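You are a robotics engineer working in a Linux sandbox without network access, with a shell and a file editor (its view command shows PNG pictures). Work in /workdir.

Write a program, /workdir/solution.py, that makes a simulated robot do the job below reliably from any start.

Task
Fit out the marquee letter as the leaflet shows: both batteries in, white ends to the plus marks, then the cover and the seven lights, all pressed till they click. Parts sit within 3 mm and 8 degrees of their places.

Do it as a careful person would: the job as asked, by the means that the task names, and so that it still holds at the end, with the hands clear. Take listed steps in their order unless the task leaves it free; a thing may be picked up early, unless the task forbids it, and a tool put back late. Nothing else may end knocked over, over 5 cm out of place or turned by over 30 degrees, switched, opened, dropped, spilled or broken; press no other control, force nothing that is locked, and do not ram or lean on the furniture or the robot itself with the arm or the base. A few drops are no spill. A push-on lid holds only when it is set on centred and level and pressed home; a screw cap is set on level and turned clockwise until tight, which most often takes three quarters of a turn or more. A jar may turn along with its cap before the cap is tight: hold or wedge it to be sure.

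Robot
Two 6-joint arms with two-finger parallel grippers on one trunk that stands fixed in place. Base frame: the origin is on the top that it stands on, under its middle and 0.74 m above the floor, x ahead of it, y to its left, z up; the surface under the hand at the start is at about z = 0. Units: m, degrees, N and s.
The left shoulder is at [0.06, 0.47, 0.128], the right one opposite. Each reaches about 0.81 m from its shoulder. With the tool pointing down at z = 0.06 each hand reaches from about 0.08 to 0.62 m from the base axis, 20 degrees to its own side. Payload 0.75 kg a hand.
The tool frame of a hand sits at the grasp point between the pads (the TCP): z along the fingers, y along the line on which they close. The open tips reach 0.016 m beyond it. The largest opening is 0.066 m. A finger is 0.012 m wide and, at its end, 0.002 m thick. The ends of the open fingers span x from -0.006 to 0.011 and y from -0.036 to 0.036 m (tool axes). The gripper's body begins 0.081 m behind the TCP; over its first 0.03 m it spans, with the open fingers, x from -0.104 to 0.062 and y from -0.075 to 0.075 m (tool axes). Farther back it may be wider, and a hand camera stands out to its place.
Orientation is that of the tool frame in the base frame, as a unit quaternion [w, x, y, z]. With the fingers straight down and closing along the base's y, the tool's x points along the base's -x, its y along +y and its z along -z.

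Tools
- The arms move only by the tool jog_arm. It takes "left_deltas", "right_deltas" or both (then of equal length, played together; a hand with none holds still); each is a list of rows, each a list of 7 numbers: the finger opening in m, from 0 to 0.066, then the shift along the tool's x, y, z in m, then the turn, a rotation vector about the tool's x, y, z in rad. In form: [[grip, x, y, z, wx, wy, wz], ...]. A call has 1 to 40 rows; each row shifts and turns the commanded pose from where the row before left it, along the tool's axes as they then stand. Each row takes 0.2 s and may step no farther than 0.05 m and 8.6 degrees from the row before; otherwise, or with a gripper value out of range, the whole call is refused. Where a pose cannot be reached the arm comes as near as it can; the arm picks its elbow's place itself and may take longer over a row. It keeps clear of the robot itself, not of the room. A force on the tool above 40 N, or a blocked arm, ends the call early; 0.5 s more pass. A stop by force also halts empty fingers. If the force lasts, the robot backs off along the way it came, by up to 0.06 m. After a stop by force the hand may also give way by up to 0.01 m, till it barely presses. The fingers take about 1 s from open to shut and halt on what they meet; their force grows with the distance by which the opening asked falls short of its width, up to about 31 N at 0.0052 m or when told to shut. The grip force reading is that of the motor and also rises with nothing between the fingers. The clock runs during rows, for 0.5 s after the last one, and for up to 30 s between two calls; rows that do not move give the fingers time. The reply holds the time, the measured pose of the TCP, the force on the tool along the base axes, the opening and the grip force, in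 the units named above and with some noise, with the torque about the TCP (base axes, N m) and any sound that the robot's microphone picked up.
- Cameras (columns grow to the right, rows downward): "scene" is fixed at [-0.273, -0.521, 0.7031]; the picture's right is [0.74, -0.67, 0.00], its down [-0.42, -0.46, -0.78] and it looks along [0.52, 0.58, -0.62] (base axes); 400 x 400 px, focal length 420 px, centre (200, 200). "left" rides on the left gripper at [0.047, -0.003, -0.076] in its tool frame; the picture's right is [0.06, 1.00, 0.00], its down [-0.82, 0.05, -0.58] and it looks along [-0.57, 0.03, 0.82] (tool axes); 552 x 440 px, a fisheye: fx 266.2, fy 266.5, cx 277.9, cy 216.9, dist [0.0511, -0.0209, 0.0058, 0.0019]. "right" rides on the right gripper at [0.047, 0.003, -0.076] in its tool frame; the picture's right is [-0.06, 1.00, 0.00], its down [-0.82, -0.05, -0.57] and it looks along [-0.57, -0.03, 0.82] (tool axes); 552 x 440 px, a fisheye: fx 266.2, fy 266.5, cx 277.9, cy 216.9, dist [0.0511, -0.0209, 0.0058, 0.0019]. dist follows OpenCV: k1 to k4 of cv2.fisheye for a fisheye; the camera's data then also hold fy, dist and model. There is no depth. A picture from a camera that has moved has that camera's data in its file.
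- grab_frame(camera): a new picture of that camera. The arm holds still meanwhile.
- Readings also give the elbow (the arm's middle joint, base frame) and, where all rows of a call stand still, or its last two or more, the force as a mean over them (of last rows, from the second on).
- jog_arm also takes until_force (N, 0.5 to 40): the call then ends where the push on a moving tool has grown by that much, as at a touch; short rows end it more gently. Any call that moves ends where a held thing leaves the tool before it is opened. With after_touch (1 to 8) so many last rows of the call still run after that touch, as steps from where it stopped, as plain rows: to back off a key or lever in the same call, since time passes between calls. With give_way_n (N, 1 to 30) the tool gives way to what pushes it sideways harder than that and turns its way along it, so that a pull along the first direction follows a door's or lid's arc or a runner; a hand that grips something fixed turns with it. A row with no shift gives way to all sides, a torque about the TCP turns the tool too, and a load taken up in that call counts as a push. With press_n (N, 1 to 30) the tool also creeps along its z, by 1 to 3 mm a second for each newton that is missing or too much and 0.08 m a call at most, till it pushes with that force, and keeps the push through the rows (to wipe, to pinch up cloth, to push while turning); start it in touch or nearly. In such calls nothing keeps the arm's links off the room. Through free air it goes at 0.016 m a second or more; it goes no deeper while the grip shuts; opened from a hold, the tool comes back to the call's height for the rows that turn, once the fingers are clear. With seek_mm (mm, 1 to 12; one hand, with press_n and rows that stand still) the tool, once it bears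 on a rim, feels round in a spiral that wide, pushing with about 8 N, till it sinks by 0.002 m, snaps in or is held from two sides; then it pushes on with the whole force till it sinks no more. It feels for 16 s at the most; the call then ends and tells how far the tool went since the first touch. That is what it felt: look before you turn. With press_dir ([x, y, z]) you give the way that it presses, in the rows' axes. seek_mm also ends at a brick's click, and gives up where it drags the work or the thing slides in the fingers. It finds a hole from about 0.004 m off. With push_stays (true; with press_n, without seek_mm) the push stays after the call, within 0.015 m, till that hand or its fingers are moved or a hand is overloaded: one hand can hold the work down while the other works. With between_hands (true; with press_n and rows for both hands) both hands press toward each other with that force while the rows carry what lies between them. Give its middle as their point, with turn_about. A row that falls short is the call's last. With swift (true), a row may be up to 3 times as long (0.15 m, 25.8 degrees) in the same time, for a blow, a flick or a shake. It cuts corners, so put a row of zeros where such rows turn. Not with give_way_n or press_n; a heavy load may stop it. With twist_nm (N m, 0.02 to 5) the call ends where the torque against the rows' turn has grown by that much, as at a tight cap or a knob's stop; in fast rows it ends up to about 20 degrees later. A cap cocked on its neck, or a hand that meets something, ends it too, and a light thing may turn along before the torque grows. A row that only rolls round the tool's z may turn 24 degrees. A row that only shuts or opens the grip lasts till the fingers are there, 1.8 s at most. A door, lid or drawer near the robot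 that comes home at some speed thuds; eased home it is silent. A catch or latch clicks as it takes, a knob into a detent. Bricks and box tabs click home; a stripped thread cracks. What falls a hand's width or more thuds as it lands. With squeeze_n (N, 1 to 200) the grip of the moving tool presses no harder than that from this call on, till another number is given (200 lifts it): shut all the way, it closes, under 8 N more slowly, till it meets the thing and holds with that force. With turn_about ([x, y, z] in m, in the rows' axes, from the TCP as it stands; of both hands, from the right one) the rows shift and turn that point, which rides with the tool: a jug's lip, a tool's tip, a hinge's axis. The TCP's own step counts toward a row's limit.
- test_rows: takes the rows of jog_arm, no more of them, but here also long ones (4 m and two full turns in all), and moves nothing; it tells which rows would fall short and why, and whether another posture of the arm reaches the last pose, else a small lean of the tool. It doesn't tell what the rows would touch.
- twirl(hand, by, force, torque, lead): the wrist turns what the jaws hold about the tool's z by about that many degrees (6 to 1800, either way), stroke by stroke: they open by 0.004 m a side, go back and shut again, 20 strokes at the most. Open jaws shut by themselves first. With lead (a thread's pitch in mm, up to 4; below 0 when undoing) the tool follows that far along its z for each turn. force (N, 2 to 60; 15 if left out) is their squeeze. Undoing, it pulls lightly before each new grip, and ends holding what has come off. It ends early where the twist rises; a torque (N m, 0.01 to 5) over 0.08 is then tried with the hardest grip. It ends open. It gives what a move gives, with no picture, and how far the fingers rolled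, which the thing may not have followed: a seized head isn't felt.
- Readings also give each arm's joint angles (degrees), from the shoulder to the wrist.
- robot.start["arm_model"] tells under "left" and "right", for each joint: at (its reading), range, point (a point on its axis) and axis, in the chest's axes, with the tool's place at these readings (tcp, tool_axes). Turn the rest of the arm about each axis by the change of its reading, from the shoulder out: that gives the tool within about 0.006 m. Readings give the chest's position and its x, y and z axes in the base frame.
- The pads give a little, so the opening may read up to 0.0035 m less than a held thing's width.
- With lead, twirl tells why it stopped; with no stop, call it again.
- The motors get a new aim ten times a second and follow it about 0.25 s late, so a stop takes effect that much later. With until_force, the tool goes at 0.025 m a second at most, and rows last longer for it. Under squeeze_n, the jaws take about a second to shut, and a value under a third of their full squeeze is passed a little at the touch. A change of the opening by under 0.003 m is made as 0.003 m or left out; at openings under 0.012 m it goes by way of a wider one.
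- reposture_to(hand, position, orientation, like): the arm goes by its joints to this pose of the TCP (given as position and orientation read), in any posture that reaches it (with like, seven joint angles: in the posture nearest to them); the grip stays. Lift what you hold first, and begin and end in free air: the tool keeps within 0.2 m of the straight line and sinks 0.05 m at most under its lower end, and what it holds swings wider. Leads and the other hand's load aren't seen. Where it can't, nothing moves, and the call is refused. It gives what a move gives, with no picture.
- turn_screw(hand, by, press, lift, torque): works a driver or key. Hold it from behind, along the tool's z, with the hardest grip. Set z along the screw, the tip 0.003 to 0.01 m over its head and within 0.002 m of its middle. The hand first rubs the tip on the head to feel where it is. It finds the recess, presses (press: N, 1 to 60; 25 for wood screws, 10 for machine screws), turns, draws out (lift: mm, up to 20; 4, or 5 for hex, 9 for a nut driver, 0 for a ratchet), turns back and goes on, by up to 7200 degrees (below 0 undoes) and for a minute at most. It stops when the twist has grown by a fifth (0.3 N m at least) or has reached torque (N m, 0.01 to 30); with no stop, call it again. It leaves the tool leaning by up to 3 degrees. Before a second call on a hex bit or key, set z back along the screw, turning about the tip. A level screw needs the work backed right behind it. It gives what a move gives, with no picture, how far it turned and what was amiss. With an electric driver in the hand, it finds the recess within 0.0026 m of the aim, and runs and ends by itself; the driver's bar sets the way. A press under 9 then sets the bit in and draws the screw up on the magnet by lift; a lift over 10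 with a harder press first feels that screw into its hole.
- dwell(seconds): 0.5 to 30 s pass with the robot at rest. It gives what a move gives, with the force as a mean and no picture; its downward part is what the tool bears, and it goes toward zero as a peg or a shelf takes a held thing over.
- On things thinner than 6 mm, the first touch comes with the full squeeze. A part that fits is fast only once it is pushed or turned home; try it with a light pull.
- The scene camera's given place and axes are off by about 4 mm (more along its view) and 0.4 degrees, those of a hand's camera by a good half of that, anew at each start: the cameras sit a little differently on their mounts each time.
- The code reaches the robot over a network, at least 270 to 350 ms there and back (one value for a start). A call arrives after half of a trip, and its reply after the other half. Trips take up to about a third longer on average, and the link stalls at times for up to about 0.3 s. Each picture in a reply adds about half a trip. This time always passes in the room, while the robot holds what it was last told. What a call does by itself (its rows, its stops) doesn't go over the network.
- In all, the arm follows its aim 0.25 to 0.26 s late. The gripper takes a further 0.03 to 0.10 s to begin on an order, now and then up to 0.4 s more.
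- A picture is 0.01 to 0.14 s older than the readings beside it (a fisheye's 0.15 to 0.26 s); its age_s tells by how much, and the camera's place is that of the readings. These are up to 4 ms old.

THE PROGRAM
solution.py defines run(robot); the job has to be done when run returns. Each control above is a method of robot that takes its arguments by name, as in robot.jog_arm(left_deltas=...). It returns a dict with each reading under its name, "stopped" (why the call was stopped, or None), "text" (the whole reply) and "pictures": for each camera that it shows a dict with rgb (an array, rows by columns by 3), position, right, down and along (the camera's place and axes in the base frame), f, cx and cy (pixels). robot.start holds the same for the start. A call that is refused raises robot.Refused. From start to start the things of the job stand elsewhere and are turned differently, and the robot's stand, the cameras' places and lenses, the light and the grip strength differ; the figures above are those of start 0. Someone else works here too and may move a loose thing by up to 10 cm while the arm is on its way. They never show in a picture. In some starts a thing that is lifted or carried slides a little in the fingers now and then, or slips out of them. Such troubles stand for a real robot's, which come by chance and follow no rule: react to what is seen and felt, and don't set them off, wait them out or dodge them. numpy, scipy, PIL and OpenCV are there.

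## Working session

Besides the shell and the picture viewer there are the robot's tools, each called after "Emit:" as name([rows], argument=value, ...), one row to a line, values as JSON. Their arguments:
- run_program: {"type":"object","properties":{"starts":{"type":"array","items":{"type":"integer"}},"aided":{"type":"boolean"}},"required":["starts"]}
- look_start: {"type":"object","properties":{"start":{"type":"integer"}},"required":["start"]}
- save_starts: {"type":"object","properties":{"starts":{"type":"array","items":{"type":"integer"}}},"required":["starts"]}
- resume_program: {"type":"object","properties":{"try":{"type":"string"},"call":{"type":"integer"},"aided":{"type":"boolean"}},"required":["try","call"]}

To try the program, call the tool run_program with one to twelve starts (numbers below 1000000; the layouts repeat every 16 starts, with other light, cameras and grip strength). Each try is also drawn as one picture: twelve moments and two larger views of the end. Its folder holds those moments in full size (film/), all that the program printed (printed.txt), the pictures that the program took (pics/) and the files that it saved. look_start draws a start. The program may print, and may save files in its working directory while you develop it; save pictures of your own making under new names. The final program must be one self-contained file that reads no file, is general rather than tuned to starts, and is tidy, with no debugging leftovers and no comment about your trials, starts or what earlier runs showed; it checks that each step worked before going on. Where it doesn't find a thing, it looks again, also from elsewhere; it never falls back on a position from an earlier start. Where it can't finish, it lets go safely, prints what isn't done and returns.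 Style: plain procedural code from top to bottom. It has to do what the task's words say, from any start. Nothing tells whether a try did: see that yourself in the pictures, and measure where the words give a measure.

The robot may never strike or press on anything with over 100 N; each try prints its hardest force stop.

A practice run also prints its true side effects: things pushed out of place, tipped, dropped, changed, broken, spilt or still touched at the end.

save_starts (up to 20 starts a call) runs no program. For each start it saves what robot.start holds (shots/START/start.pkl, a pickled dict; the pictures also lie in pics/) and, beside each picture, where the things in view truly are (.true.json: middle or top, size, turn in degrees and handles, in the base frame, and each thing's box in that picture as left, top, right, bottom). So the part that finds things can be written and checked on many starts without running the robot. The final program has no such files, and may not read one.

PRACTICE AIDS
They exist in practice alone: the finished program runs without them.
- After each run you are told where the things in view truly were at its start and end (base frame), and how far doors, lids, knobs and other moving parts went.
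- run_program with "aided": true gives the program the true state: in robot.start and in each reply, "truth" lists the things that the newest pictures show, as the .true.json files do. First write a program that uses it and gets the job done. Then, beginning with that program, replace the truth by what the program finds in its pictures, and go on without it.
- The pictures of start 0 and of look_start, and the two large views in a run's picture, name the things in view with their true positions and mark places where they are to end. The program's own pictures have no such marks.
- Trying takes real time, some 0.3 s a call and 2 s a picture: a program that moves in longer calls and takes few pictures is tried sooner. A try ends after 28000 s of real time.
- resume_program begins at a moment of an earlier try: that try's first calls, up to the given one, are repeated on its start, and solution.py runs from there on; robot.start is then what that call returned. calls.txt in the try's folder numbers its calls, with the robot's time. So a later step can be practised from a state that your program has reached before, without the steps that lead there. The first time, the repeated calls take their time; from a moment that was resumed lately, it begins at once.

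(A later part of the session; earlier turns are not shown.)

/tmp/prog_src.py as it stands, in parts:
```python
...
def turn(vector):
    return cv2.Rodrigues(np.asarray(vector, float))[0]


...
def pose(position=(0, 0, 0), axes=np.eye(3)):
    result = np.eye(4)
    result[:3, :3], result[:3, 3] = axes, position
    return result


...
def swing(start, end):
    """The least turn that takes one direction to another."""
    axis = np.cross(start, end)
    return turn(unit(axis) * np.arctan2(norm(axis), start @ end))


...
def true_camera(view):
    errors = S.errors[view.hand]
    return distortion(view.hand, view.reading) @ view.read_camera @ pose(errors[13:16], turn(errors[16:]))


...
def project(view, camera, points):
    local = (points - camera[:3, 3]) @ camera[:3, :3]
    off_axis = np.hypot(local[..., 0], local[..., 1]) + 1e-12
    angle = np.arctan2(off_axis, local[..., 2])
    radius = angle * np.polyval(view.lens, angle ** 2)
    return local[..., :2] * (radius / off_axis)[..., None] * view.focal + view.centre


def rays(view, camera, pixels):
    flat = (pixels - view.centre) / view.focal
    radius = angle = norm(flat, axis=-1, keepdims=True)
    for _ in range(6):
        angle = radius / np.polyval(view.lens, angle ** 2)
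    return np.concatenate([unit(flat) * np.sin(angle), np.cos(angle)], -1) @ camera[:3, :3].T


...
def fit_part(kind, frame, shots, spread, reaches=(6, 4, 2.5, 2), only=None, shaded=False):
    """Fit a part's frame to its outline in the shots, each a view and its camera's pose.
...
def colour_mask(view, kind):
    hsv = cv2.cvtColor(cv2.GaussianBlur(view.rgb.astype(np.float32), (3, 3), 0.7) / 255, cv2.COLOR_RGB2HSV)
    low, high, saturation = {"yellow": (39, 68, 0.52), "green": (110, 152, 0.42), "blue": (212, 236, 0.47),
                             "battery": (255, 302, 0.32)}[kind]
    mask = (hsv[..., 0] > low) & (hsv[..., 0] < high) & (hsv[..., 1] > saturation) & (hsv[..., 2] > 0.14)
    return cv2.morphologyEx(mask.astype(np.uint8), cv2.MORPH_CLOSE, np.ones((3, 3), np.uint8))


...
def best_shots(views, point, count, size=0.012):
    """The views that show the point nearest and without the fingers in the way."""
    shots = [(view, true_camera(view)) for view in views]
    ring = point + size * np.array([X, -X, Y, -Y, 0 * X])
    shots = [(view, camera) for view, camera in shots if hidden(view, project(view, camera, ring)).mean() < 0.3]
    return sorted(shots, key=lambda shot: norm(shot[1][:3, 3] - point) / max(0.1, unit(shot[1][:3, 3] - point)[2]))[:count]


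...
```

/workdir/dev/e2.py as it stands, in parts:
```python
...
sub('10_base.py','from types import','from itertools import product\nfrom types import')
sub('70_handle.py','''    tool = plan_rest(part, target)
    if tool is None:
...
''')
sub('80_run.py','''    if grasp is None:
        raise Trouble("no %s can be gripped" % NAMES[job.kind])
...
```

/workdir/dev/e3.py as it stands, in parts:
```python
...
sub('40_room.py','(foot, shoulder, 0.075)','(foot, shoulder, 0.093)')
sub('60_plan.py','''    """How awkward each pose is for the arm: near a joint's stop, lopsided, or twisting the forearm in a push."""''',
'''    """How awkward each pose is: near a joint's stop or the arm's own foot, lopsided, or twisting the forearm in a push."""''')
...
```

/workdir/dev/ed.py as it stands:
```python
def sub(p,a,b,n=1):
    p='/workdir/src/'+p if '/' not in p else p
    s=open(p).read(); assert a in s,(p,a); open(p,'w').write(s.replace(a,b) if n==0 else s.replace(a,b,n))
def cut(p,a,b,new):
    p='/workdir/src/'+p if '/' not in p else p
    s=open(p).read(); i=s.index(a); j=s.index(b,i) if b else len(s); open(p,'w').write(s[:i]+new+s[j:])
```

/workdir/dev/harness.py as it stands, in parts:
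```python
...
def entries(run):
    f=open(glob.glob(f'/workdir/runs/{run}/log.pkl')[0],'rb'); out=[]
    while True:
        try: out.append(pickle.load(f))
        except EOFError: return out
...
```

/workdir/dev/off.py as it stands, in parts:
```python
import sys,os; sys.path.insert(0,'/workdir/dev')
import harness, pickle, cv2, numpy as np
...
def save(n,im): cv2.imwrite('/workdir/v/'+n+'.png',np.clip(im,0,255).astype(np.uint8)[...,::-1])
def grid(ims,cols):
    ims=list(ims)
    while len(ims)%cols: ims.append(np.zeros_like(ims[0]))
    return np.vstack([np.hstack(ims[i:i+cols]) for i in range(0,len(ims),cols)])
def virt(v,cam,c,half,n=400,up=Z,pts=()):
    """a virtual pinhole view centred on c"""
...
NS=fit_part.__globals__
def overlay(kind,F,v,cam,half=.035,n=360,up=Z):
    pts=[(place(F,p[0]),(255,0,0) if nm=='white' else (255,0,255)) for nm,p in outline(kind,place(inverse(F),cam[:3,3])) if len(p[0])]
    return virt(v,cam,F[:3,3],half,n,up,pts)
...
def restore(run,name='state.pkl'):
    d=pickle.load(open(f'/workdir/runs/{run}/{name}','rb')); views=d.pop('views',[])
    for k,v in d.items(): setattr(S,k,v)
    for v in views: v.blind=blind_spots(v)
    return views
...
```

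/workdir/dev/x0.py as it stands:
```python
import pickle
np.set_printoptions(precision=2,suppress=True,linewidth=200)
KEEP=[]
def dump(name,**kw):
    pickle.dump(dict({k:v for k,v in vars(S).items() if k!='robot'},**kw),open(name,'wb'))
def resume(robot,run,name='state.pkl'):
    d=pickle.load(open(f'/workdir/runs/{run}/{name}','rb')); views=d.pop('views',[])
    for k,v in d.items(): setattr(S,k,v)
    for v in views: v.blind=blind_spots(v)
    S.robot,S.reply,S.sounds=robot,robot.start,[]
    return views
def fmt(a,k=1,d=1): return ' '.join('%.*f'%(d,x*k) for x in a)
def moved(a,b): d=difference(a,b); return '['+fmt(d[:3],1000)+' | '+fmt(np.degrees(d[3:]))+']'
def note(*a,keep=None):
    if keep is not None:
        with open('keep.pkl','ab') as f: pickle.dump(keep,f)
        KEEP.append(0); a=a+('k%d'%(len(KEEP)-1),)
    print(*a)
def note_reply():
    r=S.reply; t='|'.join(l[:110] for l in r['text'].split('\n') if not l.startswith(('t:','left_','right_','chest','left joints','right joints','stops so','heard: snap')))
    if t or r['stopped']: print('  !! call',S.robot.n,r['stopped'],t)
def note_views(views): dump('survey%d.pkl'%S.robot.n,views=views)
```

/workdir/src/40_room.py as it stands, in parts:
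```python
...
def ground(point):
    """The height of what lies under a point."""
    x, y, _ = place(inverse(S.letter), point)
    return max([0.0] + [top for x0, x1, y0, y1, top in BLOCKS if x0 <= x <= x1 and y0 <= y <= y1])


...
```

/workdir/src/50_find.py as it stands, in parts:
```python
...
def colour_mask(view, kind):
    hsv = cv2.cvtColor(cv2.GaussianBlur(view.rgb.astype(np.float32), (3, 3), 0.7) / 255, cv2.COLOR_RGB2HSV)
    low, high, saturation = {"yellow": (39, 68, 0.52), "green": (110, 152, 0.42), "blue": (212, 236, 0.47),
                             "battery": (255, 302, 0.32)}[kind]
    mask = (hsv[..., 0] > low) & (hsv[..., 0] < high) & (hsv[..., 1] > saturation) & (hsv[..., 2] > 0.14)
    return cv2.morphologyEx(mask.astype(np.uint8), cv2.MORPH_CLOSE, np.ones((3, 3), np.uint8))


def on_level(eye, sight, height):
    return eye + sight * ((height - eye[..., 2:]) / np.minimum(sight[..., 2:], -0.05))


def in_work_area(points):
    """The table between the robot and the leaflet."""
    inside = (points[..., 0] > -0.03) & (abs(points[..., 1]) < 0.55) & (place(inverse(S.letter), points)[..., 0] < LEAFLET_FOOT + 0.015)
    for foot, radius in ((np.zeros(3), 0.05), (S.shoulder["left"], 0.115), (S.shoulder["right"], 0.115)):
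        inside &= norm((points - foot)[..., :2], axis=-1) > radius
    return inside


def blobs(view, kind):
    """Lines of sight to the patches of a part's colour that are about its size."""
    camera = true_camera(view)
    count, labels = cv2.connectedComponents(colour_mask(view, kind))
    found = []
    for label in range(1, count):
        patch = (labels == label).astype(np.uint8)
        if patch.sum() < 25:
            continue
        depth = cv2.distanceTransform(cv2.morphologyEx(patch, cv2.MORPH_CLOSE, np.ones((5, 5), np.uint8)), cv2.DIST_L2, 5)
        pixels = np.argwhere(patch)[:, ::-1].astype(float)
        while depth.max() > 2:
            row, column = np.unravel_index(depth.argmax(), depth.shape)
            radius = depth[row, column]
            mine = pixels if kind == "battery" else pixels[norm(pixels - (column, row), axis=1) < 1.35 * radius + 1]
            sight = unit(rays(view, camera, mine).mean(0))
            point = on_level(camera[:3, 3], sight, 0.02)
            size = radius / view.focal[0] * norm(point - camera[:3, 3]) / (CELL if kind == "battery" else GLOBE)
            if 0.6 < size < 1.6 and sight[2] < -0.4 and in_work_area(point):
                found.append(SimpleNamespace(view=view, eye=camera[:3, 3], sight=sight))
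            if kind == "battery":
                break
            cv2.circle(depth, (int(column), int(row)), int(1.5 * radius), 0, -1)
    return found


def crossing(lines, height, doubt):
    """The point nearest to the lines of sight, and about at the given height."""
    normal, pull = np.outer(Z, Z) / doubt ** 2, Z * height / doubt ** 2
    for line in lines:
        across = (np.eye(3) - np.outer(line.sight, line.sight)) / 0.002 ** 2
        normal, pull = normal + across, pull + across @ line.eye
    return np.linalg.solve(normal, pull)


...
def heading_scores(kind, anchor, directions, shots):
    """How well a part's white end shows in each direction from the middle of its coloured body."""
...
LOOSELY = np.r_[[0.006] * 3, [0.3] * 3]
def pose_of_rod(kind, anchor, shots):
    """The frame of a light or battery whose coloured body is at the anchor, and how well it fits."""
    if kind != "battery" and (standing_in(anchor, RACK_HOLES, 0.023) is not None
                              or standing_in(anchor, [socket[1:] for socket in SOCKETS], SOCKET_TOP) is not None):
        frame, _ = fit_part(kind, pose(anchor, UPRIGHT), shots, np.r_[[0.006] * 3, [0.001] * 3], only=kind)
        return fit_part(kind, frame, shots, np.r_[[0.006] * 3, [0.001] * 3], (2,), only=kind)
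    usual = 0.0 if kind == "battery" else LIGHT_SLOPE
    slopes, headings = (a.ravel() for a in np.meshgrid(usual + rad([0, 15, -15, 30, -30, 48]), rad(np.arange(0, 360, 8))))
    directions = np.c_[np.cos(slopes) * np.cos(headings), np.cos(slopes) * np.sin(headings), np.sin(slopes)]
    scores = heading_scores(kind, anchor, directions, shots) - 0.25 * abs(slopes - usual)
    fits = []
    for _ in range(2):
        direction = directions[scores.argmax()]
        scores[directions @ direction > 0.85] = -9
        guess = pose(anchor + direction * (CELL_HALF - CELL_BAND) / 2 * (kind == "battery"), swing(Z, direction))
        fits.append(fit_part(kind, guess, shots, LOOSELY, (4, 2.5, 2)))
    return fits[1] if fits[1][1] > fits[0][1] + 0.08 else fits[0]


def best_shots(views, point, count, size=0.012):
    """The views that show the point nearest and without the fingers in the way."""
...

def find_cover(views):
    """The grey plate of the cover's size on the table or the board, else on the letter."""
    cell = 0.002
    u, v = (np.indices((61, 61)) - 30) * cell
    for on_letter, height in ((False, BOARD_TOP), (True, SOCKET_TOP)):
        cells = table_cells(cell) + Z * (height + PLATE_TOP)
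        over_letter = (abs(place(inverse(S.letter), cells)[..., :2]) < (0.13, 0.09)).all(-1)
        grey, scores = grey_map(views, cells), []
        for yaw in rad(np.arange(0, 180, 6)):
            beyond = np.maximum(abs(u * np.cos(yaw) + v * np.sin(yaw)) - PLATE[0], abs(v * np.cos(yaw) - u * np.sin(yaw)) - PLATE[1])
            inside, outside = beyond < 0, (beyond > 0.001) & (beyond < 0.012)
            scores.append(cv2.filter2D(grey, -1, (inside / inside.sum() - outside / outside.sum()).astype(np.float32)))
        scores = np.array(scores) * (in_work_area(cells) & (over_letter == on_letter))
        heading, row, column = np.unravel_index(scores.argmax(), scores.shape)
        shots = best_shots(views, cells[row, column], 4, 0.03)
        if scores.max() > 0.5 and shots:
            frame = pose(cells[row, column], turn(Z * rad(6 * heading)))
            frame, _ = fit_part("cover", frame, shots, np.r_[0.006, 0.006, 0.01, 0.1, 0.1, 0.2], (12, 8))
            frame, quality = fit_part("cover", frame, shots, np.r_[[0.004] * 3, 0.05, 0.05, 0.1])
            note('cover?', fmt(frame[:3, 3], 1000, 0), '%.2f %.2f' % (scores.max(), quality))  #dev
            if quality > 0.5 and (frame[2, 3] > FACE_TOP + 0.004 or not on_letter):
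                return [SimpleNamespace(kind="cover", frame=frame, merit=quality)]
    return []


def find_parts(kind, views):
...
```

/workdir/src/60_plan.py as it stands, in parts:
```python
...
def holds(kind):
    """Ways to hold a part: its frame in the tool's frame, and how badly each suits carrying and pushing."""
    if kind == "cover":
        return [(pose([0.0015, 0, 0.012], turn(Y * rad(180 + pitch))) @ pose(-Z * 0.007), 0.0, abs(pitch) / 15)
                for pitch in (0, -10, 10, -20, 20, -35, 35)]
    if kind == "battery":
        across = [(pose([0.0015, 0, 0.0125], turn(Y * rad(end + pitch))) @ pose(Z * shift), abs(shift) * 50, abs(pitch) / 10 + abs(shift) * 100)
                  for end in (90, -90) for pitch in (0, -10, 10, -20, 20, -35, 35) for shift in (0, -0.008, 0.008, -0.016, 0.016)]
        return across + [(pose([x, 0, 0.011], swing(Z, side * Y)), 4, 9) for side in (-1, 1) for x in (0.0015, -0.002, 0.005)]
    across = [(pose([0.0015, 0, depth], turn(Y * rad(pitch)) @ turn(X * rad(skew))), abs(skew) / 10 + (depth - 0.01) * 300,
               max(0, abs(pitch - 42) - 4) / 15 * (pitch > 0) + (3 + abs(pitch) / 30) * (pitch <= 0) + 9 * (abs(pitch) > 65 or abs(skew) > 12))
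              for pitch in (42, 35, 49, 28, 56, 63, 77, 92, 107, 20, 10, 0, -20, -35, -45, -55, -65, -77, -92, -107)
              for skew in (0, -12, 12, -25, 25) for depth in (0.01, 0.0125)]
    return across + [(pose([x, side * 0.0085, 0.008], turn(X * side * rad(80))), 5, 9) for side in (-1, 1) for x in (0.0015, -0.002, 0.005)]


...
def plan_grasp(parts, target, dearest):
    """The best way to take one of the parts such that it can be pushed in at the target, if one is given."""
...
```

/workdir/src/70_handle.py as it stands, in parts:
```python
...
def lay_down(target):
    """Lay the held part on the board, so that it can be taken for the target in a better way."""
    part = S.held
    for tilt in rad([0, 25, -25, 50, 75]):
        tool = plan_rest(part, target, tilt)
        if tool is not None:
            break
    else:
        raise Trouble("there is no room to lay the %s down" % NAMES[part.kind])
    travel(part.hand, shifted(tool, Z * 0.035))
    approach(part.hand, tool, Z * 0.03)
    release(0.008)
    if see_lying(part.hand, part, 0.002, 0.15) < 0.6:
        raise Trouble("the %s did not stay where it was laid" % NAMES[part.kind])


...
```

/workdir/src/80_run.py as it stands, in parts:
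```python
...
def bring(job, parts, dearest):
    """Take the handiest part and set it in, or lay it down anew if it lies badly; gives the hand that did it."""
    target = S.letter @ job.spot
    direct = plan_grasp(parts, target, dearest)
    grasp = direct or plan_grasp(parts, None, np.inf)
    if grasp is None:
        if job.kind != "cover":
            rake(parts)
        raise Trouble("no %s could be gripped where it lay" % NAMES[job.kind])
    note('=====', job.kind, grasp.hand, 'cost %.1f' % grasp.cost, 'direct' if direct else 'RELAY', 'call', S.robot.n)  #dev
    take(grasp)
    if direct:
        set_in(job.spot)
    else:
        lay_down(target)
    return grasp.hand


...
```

Emit:
run_program(starts=[64,65,67,69,71,76], aided=true)

```text
start 64: the program ran to its end; ended at 917 s after 482 calls; force stops 0; side effects: none; picture: runs/024_start64/film.png
truly, at the start (base frame, m): purple battery middle [0.223, 0.185, 0.022], turned -90.0 degrees; purple battery middle [0.247, 0.244, 0.018], turned 170.0 degrees; battery cover middle [0.332, 0.213, 0.021], turned 61.0 degrees; yellow globe light middle [0.169, -0.155, 0.02], turned 167.0 degrees; yellow globe light middle [0.345, -0.119, 0.02], turned 72.0 degrees; yellow globe light middle [0.14, -0.205, 0.009], turned 127.0 degrees; yellow globe light middle [0.139, -0.279, 0.009], turned -144.0 degrees; green globe light middle [0.321, -0.222, 0.02], turned -3.0 degrees; green globe light middle [0.344, -0.291, 0.02], turned -33.0 degrees; blue globe light middle [0.279, -0.167, 0.032], turned -90.0 degrees; red marquee letter middle [0.292, 0.0, 0.034], turned -90.0 degrees; marquee work board middle [0.293, 0.0, 0.012], turned -90.0 degrees; marquee leaflet middle [0.555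, 0.008, 0.133], turned -89.0 degrees
truly, at the end (base frame, m): battery cover middle [0.21, 0.001, 0.06], turned 90.0 degrees; yellow globe light middle [0.386, -0.053, 0.055], turned -134.0 degrees; yellow globe light middle [0.267, 0.053, 0.055], turned -28.0 degrees; yellow globe light middle [0.266, -0.053, 0.055], turned -77.0 degrees; yellow globe light middle [0.386, 0.053, 0.055], turned 165.0 degrees; green globe light middle [0.326, -0.053, 0.056], turned 14.0 degrees; green globe light middle [0.326, 0.053, 0.055], turned -121.0 degrees; blue globe light middle [0.326, 0.0, 0.055], turned -142.0 degrees

start 65: the program ran to its end; ended at 1188 s after 618 calls; force stops 0; side effects: none; picture: runs/024_start65/film.png
truly, at the start (base frame, m): purple battery middle [0.288, 0.248, 0.018], turned 97.0 degrees; purple battery middle [0.287, 0.13, 0.018], turned -113.0 degrees; battery cover middle [0.358, 0.214, 0.021], turned 39.0 degrees; yellow globe light middle [0.315, -0.26, 0.02], turned 83.0 degrees; yellow globe light middle [0.319, -0.17, 0.02], turned -136.0 degrees; yellow globe light middle [0.235, -0.218, 0.032], turned -90.0 degrees; yellow globe light middle [0.132, -0.29, 0.009], turned 171.0 degrees; green globe light middle [0.367, -0.273, 0.02], turned 116.0 degrees; green globe light middle [0.182, -0.174, 0.02], turned 71.0 degrees; blue globe light middle [0.38, -0.124, 0.02], turned 46.0 degrees; red marquee letter middle [0.292, 0.0, 0.034], turned -90.0 degrees; marquee work board middle [0.293, 0.0, 0.012], turned -90.0 degrees; marquee leaflet middle [0.575, -0.085, 0.133], turned -93.0 degrees
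truly, at the end (base frame, m): battery cover middle [0.21, 0.0, 0.06], turned -91.0 degrees; yellow globe light middle [0.386, 0.052, 0.055], turned -115.0 degrees; yellow globe light middle [0.385, -0.054, 0.055], turned -86.0 degrees; yellow globe light middle [0.265, -0.053, 0.055], turned -136.0 degrees; yellow globe light middle [0.266, 0.053, 0.055], turned 149.0 degrees; green globe light middle [0.326, -0.053, 0.055], turned 12.0 degrees; green globe light middle [0.326, 0.053, 0.055], turned -95.0 degrees; blue globe light middle [0.326, 0.0, 0.055], turned -79.0 degrees

start 67: the program ran to its end; ended at 1971 s after 1009 calls; force stops 0; side effects: none; picture: runs/024_start67/film.png
truly, at the start (base frame, m): purple battery middle [0.16, 0.246, 0.018], turned -112.0 degrees; purple battery middle [0.215, 0.218, 0.018], turned -157.0 degrees; battery cover middle [0.36, 0.192, 0.021], turned 158.0 degrees; yellow globe light middle [0.205, -0.187, 0.02], turned -139.0 degrees; yellow globe light middle [0.344, -0.223, 0.02], turned -107.0 degrees; yellow globe light middle [0.201, -0.227, 0.02], turned -17.0 degrees; yellow globe light middle [0.132, -0.256, 0.009], turned -168.0 degrees; green globe light middle [0.277, -0.287, 0.02], turned -66.0 degrees; green globe light middle [0.279, -0.235, 0.032], turned -90.0 degrees; blue globe light middle [0.278, -0.122, 0.02], turned 34.0 degrees; red marquee letter middle [0.292, 0.0, 0.034], turned -90.0 degrees; marquee work board middle [0.293, 0.0, 0.012], turned -90.0 degrees; marquee leaflet middle [0.556, 0.073, 0.133], turned -89.0 degrees
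truly, at the end (base frame, m): battery cover middle [0.211, 0.0, 0.06], turned 90.0 degrees; yellow globe light middle [0.387, -0.053, 0.055], turned -89.0 degrees; yellow globe light middle [0.267, 0.053, 0.055], turned 64.0 degrees; yellow globe light middle [0.282, 0.006, 0.03], turned 113.0 degrees; yellow globe light middle [0.387, 0.053, 0.055], turned -113.0 degrees; green globe light middle [0.326, -0.053, 0.055], turned -118.0 degrees; green globe light middle [0.327, 0.053, 0.055], turned 11.0 degrees; blue globe light middle [0.327, 0.0, 0.056], turned 140.0 degrees

start 69: the program ran to its end; ended at 1305 s after 524 calls; force stops 0; side effects: none; picture: runs/024_start69/film.png
truly, at the start (base frame, m): purple battery middle [0.078, 0.177, 0.007], turned 90.0 degrees; purple battery middle [0.251, 0.192, 0.018], turned 43.0 degrees; battery cover middle [0.369, 0.112, 0.021], turned -136.0 degrees; yellow globe light middle [0.235, -0.2, 0.032], turned -90.0 degrees; yellow globe light middle [0.305, -0.168, 0.02], turned -155.0 degrees; yellow globe light middle [0.139, -0.237, 0.009], turned -178.0 degrees; yellow globe light middle [0.212, -0.401, 0.009], turned -32.0 degrees; green globe light middle [0.264, -0.335, 0.02], turned 95.0 degrees; green globe light middle [0.183, -0.22, 0.02], turned -91.0 degrees; blue globe light middle [0.374, -0.196, 0.02], turned -38.0 degrees; red marquee letter middle [0.292, -0.05, 0.034], turned -90.0 degrees; marquee work board middle [0.293, -0.05, 0.012], turned -90.0 degrees; marquee leaflet middle [0.57, -0.015, 0.133], turned -86.0 degrees
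truly, at the end (base frame, m): purple battery middle [0.06, -0.006, 0.007], turned 113.0 degrees; purple battery middle [0.198, -0.049, 0.049], turned -90.0 degrees; battery cover middle [0.369, 0.112, 0.021], turned -136.0 degrees; yellow globe light middle [0.235, -0.2, 0.032], turned -90.0 degrees; yellow globe light middle [0.305, -0.168, 0.02], turned -155.0 degrees; yellow globe light middle [0.139, -0.237, 0.009], turned -178.0 degrees; yellow globe light middle [0.212, -0.401, 0.009], turned -32.0 degrees; green globe light middle [0.264, -0.335, 0.02], turned 95.0 degrees; green globe light middle [0.183, -0.22, 0.02], turned -91.0 degrees; blue globe light middle [0.374, -0.196, 0.02], turned -38.0 degrees

start 71: the program ran to its end; ended at 1277 s after 628 calls; force stops 0; side effects: none; picture: runs/024_start71/film.png
truly, at the start (base frame, m): purple battery middle [0.11, 0.18, 0.018], turned -124.0 degrees; purple battery middle [0.224, 0.171, 0.018], turned 3.0 degrees; battery cover middle [0.317, 0.142, 0.021], turned -78.0 degrees; yellow globe light middle [0.113, -0.192, 0.02], turned -123.0 degrees; yellow globe light middle [0.3, -0.275, 0.02], turned -94.0 degrees; yellow globe light middle [0.136, -0.272, 0.02], turned -156.0 degrees; yellow globe light middle [0.197, -0.395, 0.009], turned -74.0 degrees; green globe light middle [0.278, -0.322, 0.02], turned 3.0 degrees; green globe light middle [0.184, -0.172, 0.02], turned 24.0 degrees; blue globe light middle [0.32, -0.168, 0.02], turned 84.0 degrees; red marquee letter middle [0.242, -0.05, 0.034], turned -90.0 degrees; marquee work board middle [0.243, -0.05, 0.012], turned -90.0 degrees; marquee leaflet middle [0.501, 0.003, 0.133], turned -90.0 degrees
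truly, at the end (base frame, m): battery cover middle [0.16, -0.05, 0.06], turned -90.0 degrees; yellow globe light middle [0.216, 0.003, 0.055], turned -117.0 degrees; yellow globe light middle [0.335, -0.104, 0.056], turned -87.0 degrees; yellow globe light middle [0.335, 0.002, 0.055], turned -105.0 degrees; yellow globe light middle [0.215, -0.103, 0.055], turned 84.0 degrees; green globe light middle [0.276, 0.002, 0.055], turned -143.0 degrees; green globe light middle [0.275, -0.103, 0.055], turned 39.0 degrees; blue globe light middle [0.276, -0.05, 0.055], turned -154.0 degrees

start 76: the program ran to its end; ended at 1532 s after 764 calls; force stops 0; side effects: none; picture: runs/024_start76/film.png
truly, at the start (base frame, m): purple battery middle [0.139, 0.218, 0.018], turned -10.0 degrees; purple battery middle [0.088, -0.089, 0.007], turned 62.0 degrees; battery cover middle [0.331, 0.153, 0.021], turned 89.0 degrees; yellow globe light middle [0.283, -0.278, 0.02], turned -60.0 degrees; yellow globe light middle [0.314, -0.127, 0.02], turned -2.0 degrees; yellow globe light middle [0.07, -0.188, 0.009], turned 125.0 degrees; yellow globe light middle [0.11, -0.269, 0.019], turned -138.0 degrees; green globe light middle [0.227, -0.294, 0.02], turned -80.0 degrees; green globe light middle [0.186, -0.123, 0.02], turned 28.0 degrees; blue globe light middle [0.287, -0.222, 0.02], turned -58.0 degrees; marquee leaflet middle [0.523, 0.054, 0.133], turned -88.0 degrees; red marquee letter middle [0.242, 0.0, 0.034], turned -90.0 degrees; marquee work board middle [0.243, 0.0, 0.012], turned -90.0 degrees
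truly, at the end (base frame, m): battery cover middle [0.16, 0.0, 0.06], turned 90.0 degrees; yellow globe light middle [0.336, 0.052, 0.055], turned 65.0 degrees; yellow globe light middle [0.216, -0.054, 0.055], turned -15.0 degrees; yellow globe light middle [0.335, -0.053, 0.056], turned -175.0 degrees; yellow globe light middle [0.216, 0.053, 0.055], turned 47.0 degrees; green globe light middle [0.276, 0.052, 0.055], turned -95.0 degrees; green globe light middle [0.276, -0.054, 0.055], turned 178.0 degrees; blue globe light middle [0.276, -0.001, 0.056], turned -107.0 degrees
```

```bash
cd /workdir; python dev/sum.py 024 | sed 's/<the [a-z ]* slipped out of the fingers>//g'; grep -h DROP runs/024*/out.txt | tr '\n' ';'
```

```text
024_start64 {S10} batL+ batL+ covL+ bluR+ greR+ greRDROP{S5} greR+ yelR+ yelR+ yelR+ yelR(re) yelR+<all parts are fitted> 
024_start65 {S10} batL+ batL+ covLDROP{S7}<no cover is to be seen>{S7}<no cover is to be seen>{S8} covL+ bluR+ greRDROP{S6} greR+ greR+ yelRDROP{S4} yelR+ yelR+ yelR+ yelL+<all parts are fitted> 
024_start67 {S10} batLDROP{S10} preR+ batL(re) batL+ covL+ bluR(re)DROP{S7} bluR(re)DROP{S7} bluRDROP{S7} bluR+ greR[x 9.8:17]+ greR(re)DROP{S5} greR+ yelRDROP{S3} yelR+ yelR(re)DROP{S2} yelR+ yelR(re)~ yelR+<no yellow light is to be seen>{S0}<no yellow light is to be seen>{S0}<no yellow light is to be seen>{S0}<no yellow light is to be seen>{S0}<no yellow light is to be seen>{S0}<no yellow light is to be seen>{S0}<no yellow light is to be seen>{S0}<no yellow light is to be seen>{S0}<no yellow light is to be seen>{S0}<no yellow light is to be seen><the yellow light would not go in><not fitted: yellow light> 
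024_start69 {S10} batLDROP{S10} batL<the battery is not where it was seen>{S10} batLDROP{S10} batLDROP{S10} batR~+<no battery can be reached>{S9}<no battery can be reached>{S9}<no battery can be reached>{S9}<no battery can be reached>{S9}<no battery can be reached>{S9}<no battery can be reached>{S9}<no battery can be reached>{S9}<no battery can be reached>{S9}<no battery can be reached>{S9}<no battery can be reached><the battery would not go in><not fitted: battery, cover, blue light, green light, green light, yellow light, yellow light, yellow light, yellow light> 
024_start71 {S10} batL+ batL+ covLDROP{S8} covL+ bluR+ greR+ greR(re)DROP{S5} greLDROP{S5} greL+ yelR+ yelRDROP{S3} yelL~+ yelR+ yelR(re) yelL+<all parts are fitted> 
024_start76 {S10} batL+ batL+ covL+ bluR+ greR+ greR(re)(approach 6 0.6 0.1 2.1 a0.5)DROP{S5} greR+ yelRDROP{S4} yelRDROP{S4} yelRDROP{S3} yelRDROP{S3} yelR+ yelRDROP{S3} yelRDROP{S3} yelR+ yelL(re) yelL+ yelL(re) yelL+<all parts are fitted> 
DROP green 324 -72 105 call 241;DROP cover 234 31 120 call 135;DROP green 325 47 146 call 310;DROP yellow 381 58 118 call 430;DROP battery 210 0 106 call 78;DROP blue 272 -120 48 call 223;DROP blue 279 -124 68 call 267;DROP blue 288 -99 112 call 311;DROP green 361 -268 73 call 449;DROP yellow 284 -18 118 call 529;DROP yellow 351 -223 70 call 610;DROP battery 254 197 81 call 75;DROP battery 182 -12 115 call 152;DROP battery 246 38 108 call 196;DROP cover 232 12 117 call 137;DROP green 299 52 118 call 295;DROP green 319 78 60 call 340;DROP yellow 110 -53 120 call 457;DROP green 236 -143 83 call 231;DROP yellow 284 -29 162 call 307;DROP yellow 274 -107 114 call 351;DROP yellow 326 66 176 call 395;DROP yellow 280 -204 48 call 442;DROP yellow 298 -122 77 call 523;DROP yellow 210 57 152 call 572;
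```

```bash
cd /workdir && cat > dev/a.py <<'E'
from off import *
import glob
def surveys(run): return ['survey%d.pkl'%i for i in sorted(int(f.split('survey')[1][:-4]) for f in glob.glob('/workdir/runs/%s/survey*'%run))]
ims=[]
for run,k,c in (('024_start67',-1,[.282,.006,.03]),('024_start67',-2,[.282,.006,.03]),('024_start69',-1,[.06,-.006,.007]),('024_start65',1,[.23,.03,.06])):
    V=restore(run,surveys(run)[k]); c=np.array(c)
    for v,cam in best_shots(V,c,4): ims.append(virt(v,cam,c,.07,300))
save('a',grid(ims,4))
E_=harness.entries('024_start65')
for n,kw,r in E_[135:200]:
    for t in r.get('truth',[]) or []:
        if 'cover' in t['name']: last=t
print(last)
E_=harness.entries('024_start67')
for n,kw,r in E_[-60:]:
    for t in r.get('truth',[]) or []:
        if 'yellow' in t['name'] and t['centre'][2]<.04: last=t
print(last)
E
python dev/a.py; grep "cover?" runs/024_start65/out.txt
```

```text
{'name': 'battery cover', 'centre': [0.238, 0.036, 0.06], 'size': [0.068, 0.058, 0.019], 'yaw': -73.0, 'tilt': 19, 'foot_top_z': [0.038, 0.082]}
{'name': 'yellow globe light', 'centre': [0.282, 0.006, 0.03], 'size': [0.021, 0.021, 0.038], 'yaw': 113.0, 'tilt': 180, 'foot_top_z': [0.011, 0.049]}
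cover? 356 215 19 0.93 0.96
cover? 235 36 58 0.65 0.46
cover? 68 -364 13 0.55 0.17
cover? 236 37 54 0.63 0.22
cover? 237 36 58 0.65 0.68
```

View /workdir/v/a.png

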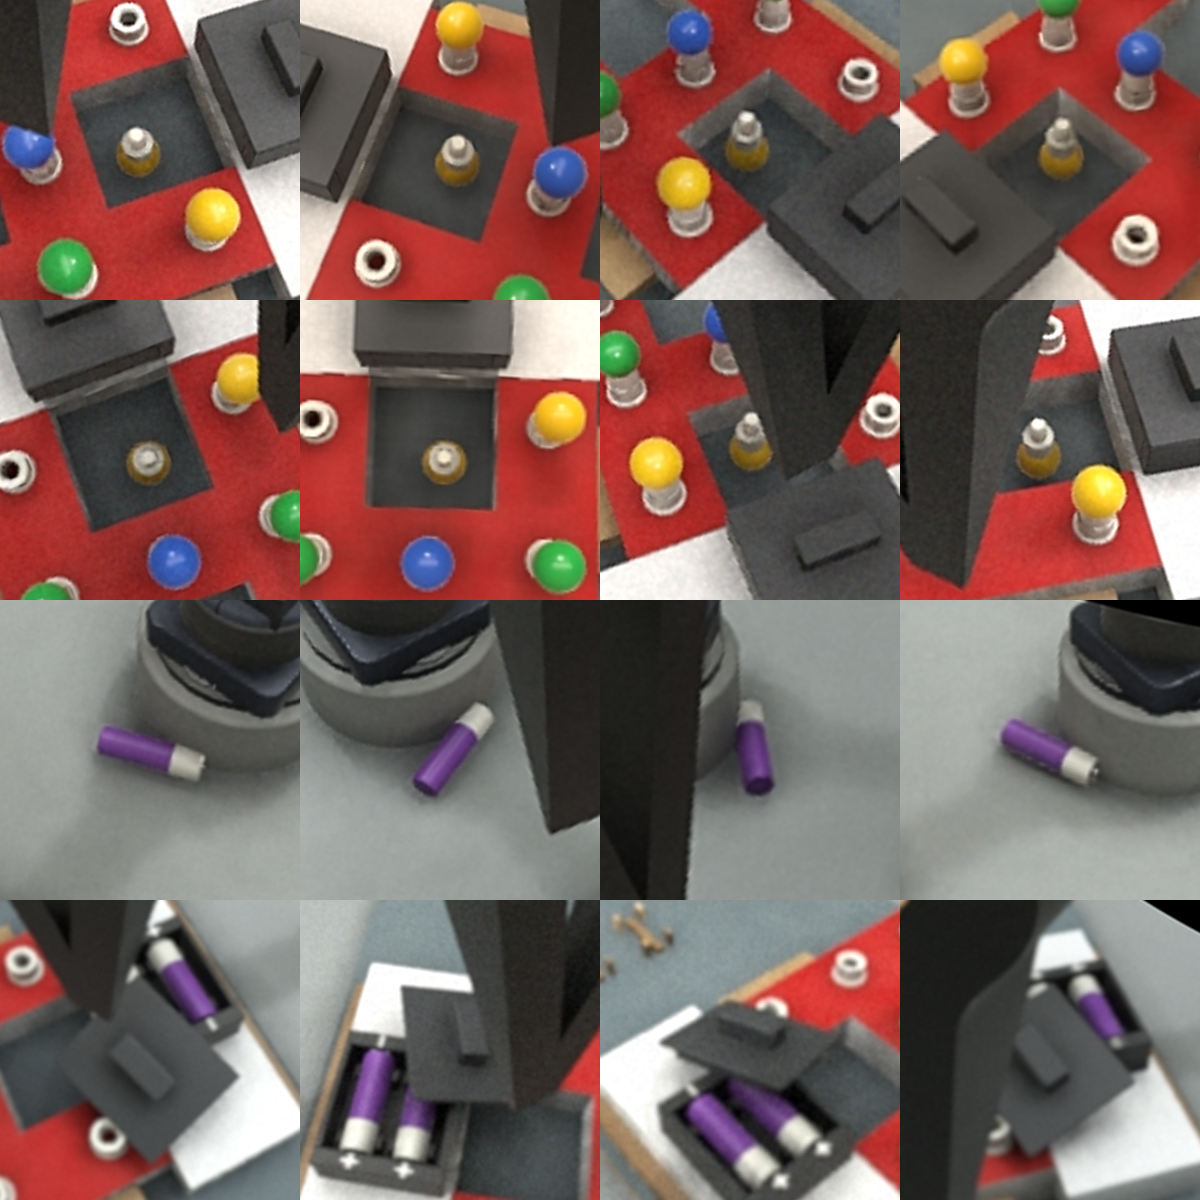

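```bash
cd /workdir && cat > dev/e4.py <<'E'
import sys; sys.path.insert(0,'/workdir/dev')
from ed import *
sub('50_find.py','''    directions = np.c_[np.cos(slopes) * np.cos(headings), np.cos(slopes) * np.sin(headings), np.sin(slopes)]
    scores = heading_scores(kind, anchor, directions, shots) - 0.25 * abs(slopes - usual)
    fits = []
    for _ in range(2):
        direction = directions[scores.argmax()]
        scores[directions @ direction > 0.85] = -9
        guess = pose(anchor + direction * (CELL_HALF - CELL_BAND) / 2 * (kind == "battery"), swing(Z, direction))
        fits.append(fit_part(kind, guess, shots, LOOSELY, (4, 2.5, 2)))
    return fits[1] if fits[1][1] > fits[0][1] + 0.08 else fits[0]
''','''    directions = np.c_[np.cos(slopes) * np.cos(headings), np.cos(slopes) * np.sin(headings), np.sin(slopes)]
    scores = heading_scores(kind, anchor, directions, shots) - 0.25 * abs(slopes - usual)
    likeliest = directions[scores.argmax()]
    frame, quality = None, -1.0
    for direction in (likeliest, directions[np.argmax(scores - 9 * (directions @ likeliest > 0.85))], Z):
        if quality < 0.8:
            guess = pose(anchor + direction * (CELL_HALF - CELL_BAND) / 2 * (kind == "battery"), swing(Z, direction))
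            fit = fit_part(kind, guess, shots, LOOSELY, (4, 2.5, 2))
            if fit[1] > quality + 0.08:
                frame, quality = fit
    return frame, quality
''')
sub('60_plan.py','''for pitch in (42, 35, 49, 28, 56, 63, 77, 92, 107, 20, 10, 0, -20, -35, -45, -55, -65, -77, -92, -107)''',
'''for pitch in (42, 35, 49, 28, 56, 63, 77, 92, 107, 135, 160, 20, 10, 0, -20, -35, -45, -55, -65, -77, -92, -107, -135, -160)''')
sub('70_handle.py','rad([0, 25, -25, 50, 75])','rad([0, 25, -25, 50, -50, 75])')
sub('50_find.py','''            frame = pose(cells[row, column], turn(Z * rad(6 * heading)))
            frame, _ = fit_part("cover", frame, shots, np.r_[0.006, 0.006, 0.01, 0.1, 0.1, 0.2], (12, 8))
            frame, quality = fit_part("cover", frame, shots, np.r_[[0.004] * 3, 0.05, 0.05, 0.1])
''','''            frame, quality = fit_cover(pose(cells[row, column], turn(Z * rad(6 * heading))), shots)
''')
sub('50_find.py','''def find_cover(views):''','''def fit_cover(guess, shots):
    """The cover's frame near a level guess, and how well it fits; it may lean on something."""
    frame, quality = None, -1.0
    for tilt in (0 * X, X, -X, Y, -Y):
        if quality < 0.8:
            rough, _ = fit_part("cover", guess @ pose(axes=turn(tilt * 0.3)), shots, np.r_[0.006, 0.006, 0.01, 0.1, 0.1, 0.2], (12, 8))
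            fit = fit_part("cover", rough, shots, np.r_[[0.004] * 3, 0.05, 0.05, 0.1])
            if fit[1] > quality + 0.05:
                frame, quality = fit
    return frame, quality


def find_cover(views):''')
sub('80_run.py','''    direct = plan_grasp(parts, target, dearest)
''','''    on_letter = [part for part in parts if ground(part.frame[:3, 3]) >= FACE_TOP]
    if on_letter and plan_grasp(on_letter, None, np.inf):
        parts = on_letter
    direct = plan_grasp(parts, target, dearest)
''')
sub('80_run.py','''    """Take the handiest part and set it in, or lay it down anew if it lies badly; gives the hand that did it."""''',
'''    """Take a part that is in the way, else the handiest, and set it in or lay it down anew; gives the hand that did it."""''')
E
python dev/e4.py; cat > dev/a.py <<'E'
from off import *
import glob,time
def surveys(run): return ['survey%d.pkl'%i for i in sorted(int(f.split('survey')[1][:-4]) for f in glob.glob('/workdir/runs/%s/survey*'%run))]
for k in (-1,-2,-3,-4):
    V=restore('024_start67',surveys('024_start67')[k]); c=np.array([.282,.006,.02])
    n=sum(norm(np.cross(c-l.eye,l.sight))<.012 for v in V for l in blobs(v,'yellow'))
    P=find_parts('yellow',V); print(n,len(best_shots(V,c,20)),[(p.frame[:3,3]*1000,p.frame[:3,2],p.merit) for p in P])
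for k in (1,2,3):
    V=restore('024_start65',surveys('024_start65')[k]); P=find_parts('cover',V); print([(p.frame[:3,3]*1000,p.frame[:3,2],p.merit) for p in P])
E
python dev/a.py
```

```text
0 10 []
1 10 []
0 6 []
1 11 []
cover? 235 36 58 0.65 0.46
[]
cover? 81 -365 10 0.55 0.50
cover? 236 37 54 0.62 0.22
[]
cover? 237 36 58 0.65 0.68
[(array([236.59,  36.38,  58.28]), array([0.23, 0.24, 0.94]), np.float64(0.6798780487804879))]
```

```bash
cd /workdir && cat > dev/a.py <<'E'
from off import *
import glob,time
def surveys(run): return ['survey%d.pkl'%i for i in sorted(int(f.split('survey')[1][:-4]) for f in glob.glob('/workdir/runs/%s/survey*'%run))]
ims=[]
V=restore('024_start67',surveys('024_start67')[-2]); c=np.array([.2835,.006,.021])
for v,cam in best_shots(V,c,4):
    u=project(v,cam,c[None])[0].round().astype(int); crop=v.rgb[u[1]-25:u[1]+25,u[0]-25:u[0]+25]; m=colour_mask(v,'yellow')[u[1]-25:u[1]+25,u[0]-25:u[0]+25]
    ims.append(cv2.resize(np.vstack([crop,np.dstack([m*255]*3)]),(300,600),interpolation=0))
    hsv=cv2.cvtColor(cv2.GaussianBlur(crop.astype(np.float32),(3,3),.7)/255,cv2.COLOR_RGB2HSV); k=(hsv[...,1]>.5)&(hsv[...,0]>20)&(hsv[...,0]<70)
    print(np.percentile(hsv[k],[10,50,90],axis=0).T.ravel(),10.5/norm(c-cam[:3,3])*.266)
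top=np.hstack(ims); ims=[]
V=restore('024_start65',surveys('024_start65')[1]); c=np.array([.235,.036,.052])
sh=best_shots(V,c,4,.03); F,q=fit_cover(pose(c,turn(Z*rad(-73+90))),sh); F2,q2=fit_cover(pose(c,turn(Z*rad(-73))),sh); print(q,q2)
if q2>q: F=F2
ims=[overlay('cover',F,v,cam,.06,300) for v,cam in sh]
save('a',np.vstack([top,np.hstack(ims)]))
E
python dev/a.py
```

```text
[37.83 39.2  40.42  0.52  0.6   0.7   0.32  0.37  0.43] 10.308561634850463
[36.12 37.42 38.5   0.52  0.6   0.7   0.39  0.44  0.53] 10.287500974067171
[37.88 41.69 43.24  0.56  0.74  0.83  0.38  0.47  0.91] 9.152166924863812
[35.85 42.01 53.35  0.56  0.74  0.84  0.41  0.78  1.  ] 9.050442139504526
0.3674911660777385 0.4659090909090909
```

View /workdir/v/a.png

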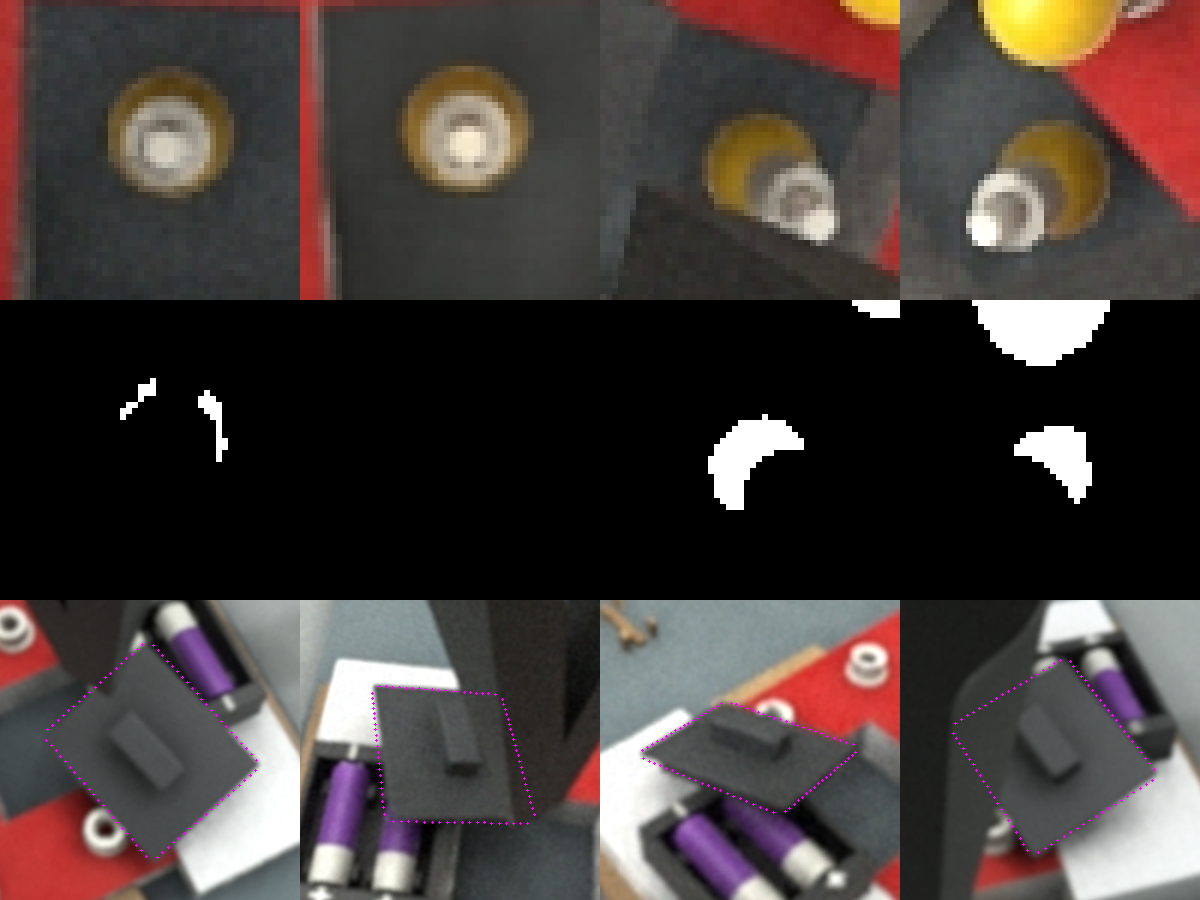

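```bash
cd /workdir && cat > dev/e5.py <<'E'
import sys; sys.path.insert(0,'/workdir/dev')
from ed import *
sub('50_find.py','''    mask = (hsv[..., 0] > low) & (hsv[..., 0] < high) & (hsv[..., 1] > saturation) & (hsv[..., 2] > 0.14)
''','''    in_shade = 3 * (hsv[..., 1] > saturation + 0.1)
    mask = (hsv[..., 0] > low - in_shade) & (hsv[..., 0] < high) & (hsv[..., 1] > saturation) & (hsv[..., 2] > 0.14)
''')
cut('50_find.py','def blobs(','def crossing(','''def discs(patch, kind):
    """Middles and radii, in pixels, of the round things that a patch of colour may show; last the circle round it all."""
    depth = cv2.distanceTransform(cv2.morphologyEx(patch, cv2.MORPH_CLOSE, np.ones((5, 5), np.uint8)), cv2.DIST_L2, 5)
    pixels, found = np.argwhere(patch)[:, ::-1].astype(np.float32), []
    if kind == "battery":
        return [(pixels.mean(0), depth.max())]
    while depth.max() > 2:
        row, column = np.unravel_index(depth.argmax(), depth.shape)
        radius = depth[row, column]
        found.append((pixels[norm(pixels - (column, row), axis=1) < 1.35 * radius + 1].mean(0), radius))
        cv2.circle(depth, (int(column), int(row)), int(1.5 * radius), 0, -1)
    middle, radius = cv2.minEnclosingCircle(pixels)
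    is_crescent = radius ** 2 < len(pixels) and all(inner < 0.6 * radius for _, inner in found)
    return found + [(np.array(middle), radius)] * int(is_crescent)


def blobs(view, kind):
    """Lines of sight to the patches of a part's colour that are about its size."""
    camera = true_camera(view)
    count, labels = cv2.connectedComponents(colour_mask(view, kind))
    found = []
    for label in np.flatnonzero(np.bincount(labels.ravel())[1:] >= 25) + 1:
        for middle, radius in discs((labels == label).astype(np.uint8), kind):
            sight = rays(view, camera, middle)
            point = on_level(camera[:3, 3], sight, 0.02)
            size = radius / view.focal[0] * norm(point - camera[:3, 3]) / (CELL if kind == "battery" else GLOBE)
            if 0.6 < size < 1.6 and sight[2] < -0.4 and in_work_area(point):
                found.append(SimpleNamespace(view=view, eye=camera[:3, 3], sight=sight))
    return found


''')
sub('50_find.py','count, labels = cv2.connectedComponents(colour_mask(view, kind))','labels = cv2.connectedComponents(colour_mask(view, kind))[1]')
sub('50_find.py','''may show; last the circle round it all."""''','''may show, whole or as a crescent."""''')
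sub('50_find.py','''            if quality > 0.5 and (frame[2, 3] > FACE_TOP + 0.004 or not on_letter):''','''            if (quality > 0.4 and frame[2, 3] > FACE_TOP + 0.004) if on_letter else quality > 0.6:''')
E
python dev/e5.py; cat > dev/t_reg.py <<'E'
from off import *
import glob,time
NS['note']=lambda *a,**k:None
def surveys(run): return ['survey%d.pkl'%i for i in sorted(int(f.split('survey')[1][:-4]) for f in glob.glob('/workdir/runs/%s/survey*'%run))]
n=0
for pat in sys.argv[1:]:
  for run in sorted(glob.glob('/workdir/runs/'+pat)):
    run=run.split('/')[-1]
    for f in surveys(run):
        V=restore(run,f); old=S.parts; n+=1
        new=[part for kind in NAMES if any(job.kind == kind and not job.done for job in S.jobs) for part in find_parts(kind, V)]
        out=[]
        for a,b,tag in ((new,old,'+'),(old,new,'-')):
            for p in a:
                m=[q for q in b if q.kind==p.kind and norm(q.frame[:3,3]-p.frame[:3,3])<.003 and q.frame[:3,2]@p.frame[:3,2]>.98]
                if not m: out.append('%s%s %s z%s m%.2f'%(tag,p.kind[:3],fmt(p.frame[:3,3],1000,0),fmt(p.frame[:3,2],1,1),p.merit))
        if out: print(run[-2:],f[6:-4],' ; '.join(out),flush=True)
print(n,'surveys')
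E
(python dev/t_reg.py '022*' '023*' > /tmp/r1.txt 2>&1 &) ; python dev/t_reg.py '024*' > /tmp/r2.txt 2>&1; sleep 5; cat /tmp/r1.txt /tmp/r2.txt
```

```text
66 281 +yel 239 -156 23 z0.8 0.2 -0.6 m2.20 ; -yel 239 -156 23 z1.0 0.2 -0.2 m2.54
31 surveys
65 166 +cov 235 36 58 z0.2 0.2 1.0 m0.46
67 559 +yel 287 3 23 z-0.0 0.0 1.0 m2.76
67 640 +yel 287 4 23 z0.0 -0.0 1.0 m2.71
67 768 +yel 287 3 23 z-0.0 0.0 1.0 m2.67
67 798 +yel 287 3 24 z0.0 -0.0 1.0 m2.92
67 828 +yel 287 3 23 z0.0 -0.0 1.0 m2.82
67 858 +yel 287 3 23 z-0.0 -0.0 1.0 m2.77
67 888 +yel 287 3 23 z-0.1 -0.1 1.0 m2.85
67 918 +yel 287 3 23 z-0.0 0.0 1.0 m2.93
67 948 +yel 287 3 22 z0.0 -0.0 1.0 m2.41
67 978 +yel 287 3 23 z0.0 -0.0 1.0 m2.79
67 1008 +yel 287 3 23 z-0.0 0.0 1.0 m2.90
76 425 +yel 295 47 46 z-0.0 0.0 1.0 m2.48
76 472 +yel 296 47 46 z-0.0 -0.0 1.0 m2.36
76 553 +yel 282 30 47 z-0.7 -0.6 0.4 m2.00 ; -yel 281 30 47 z-0.6 -0.7 -0.2 m2.52
52 surveys
```

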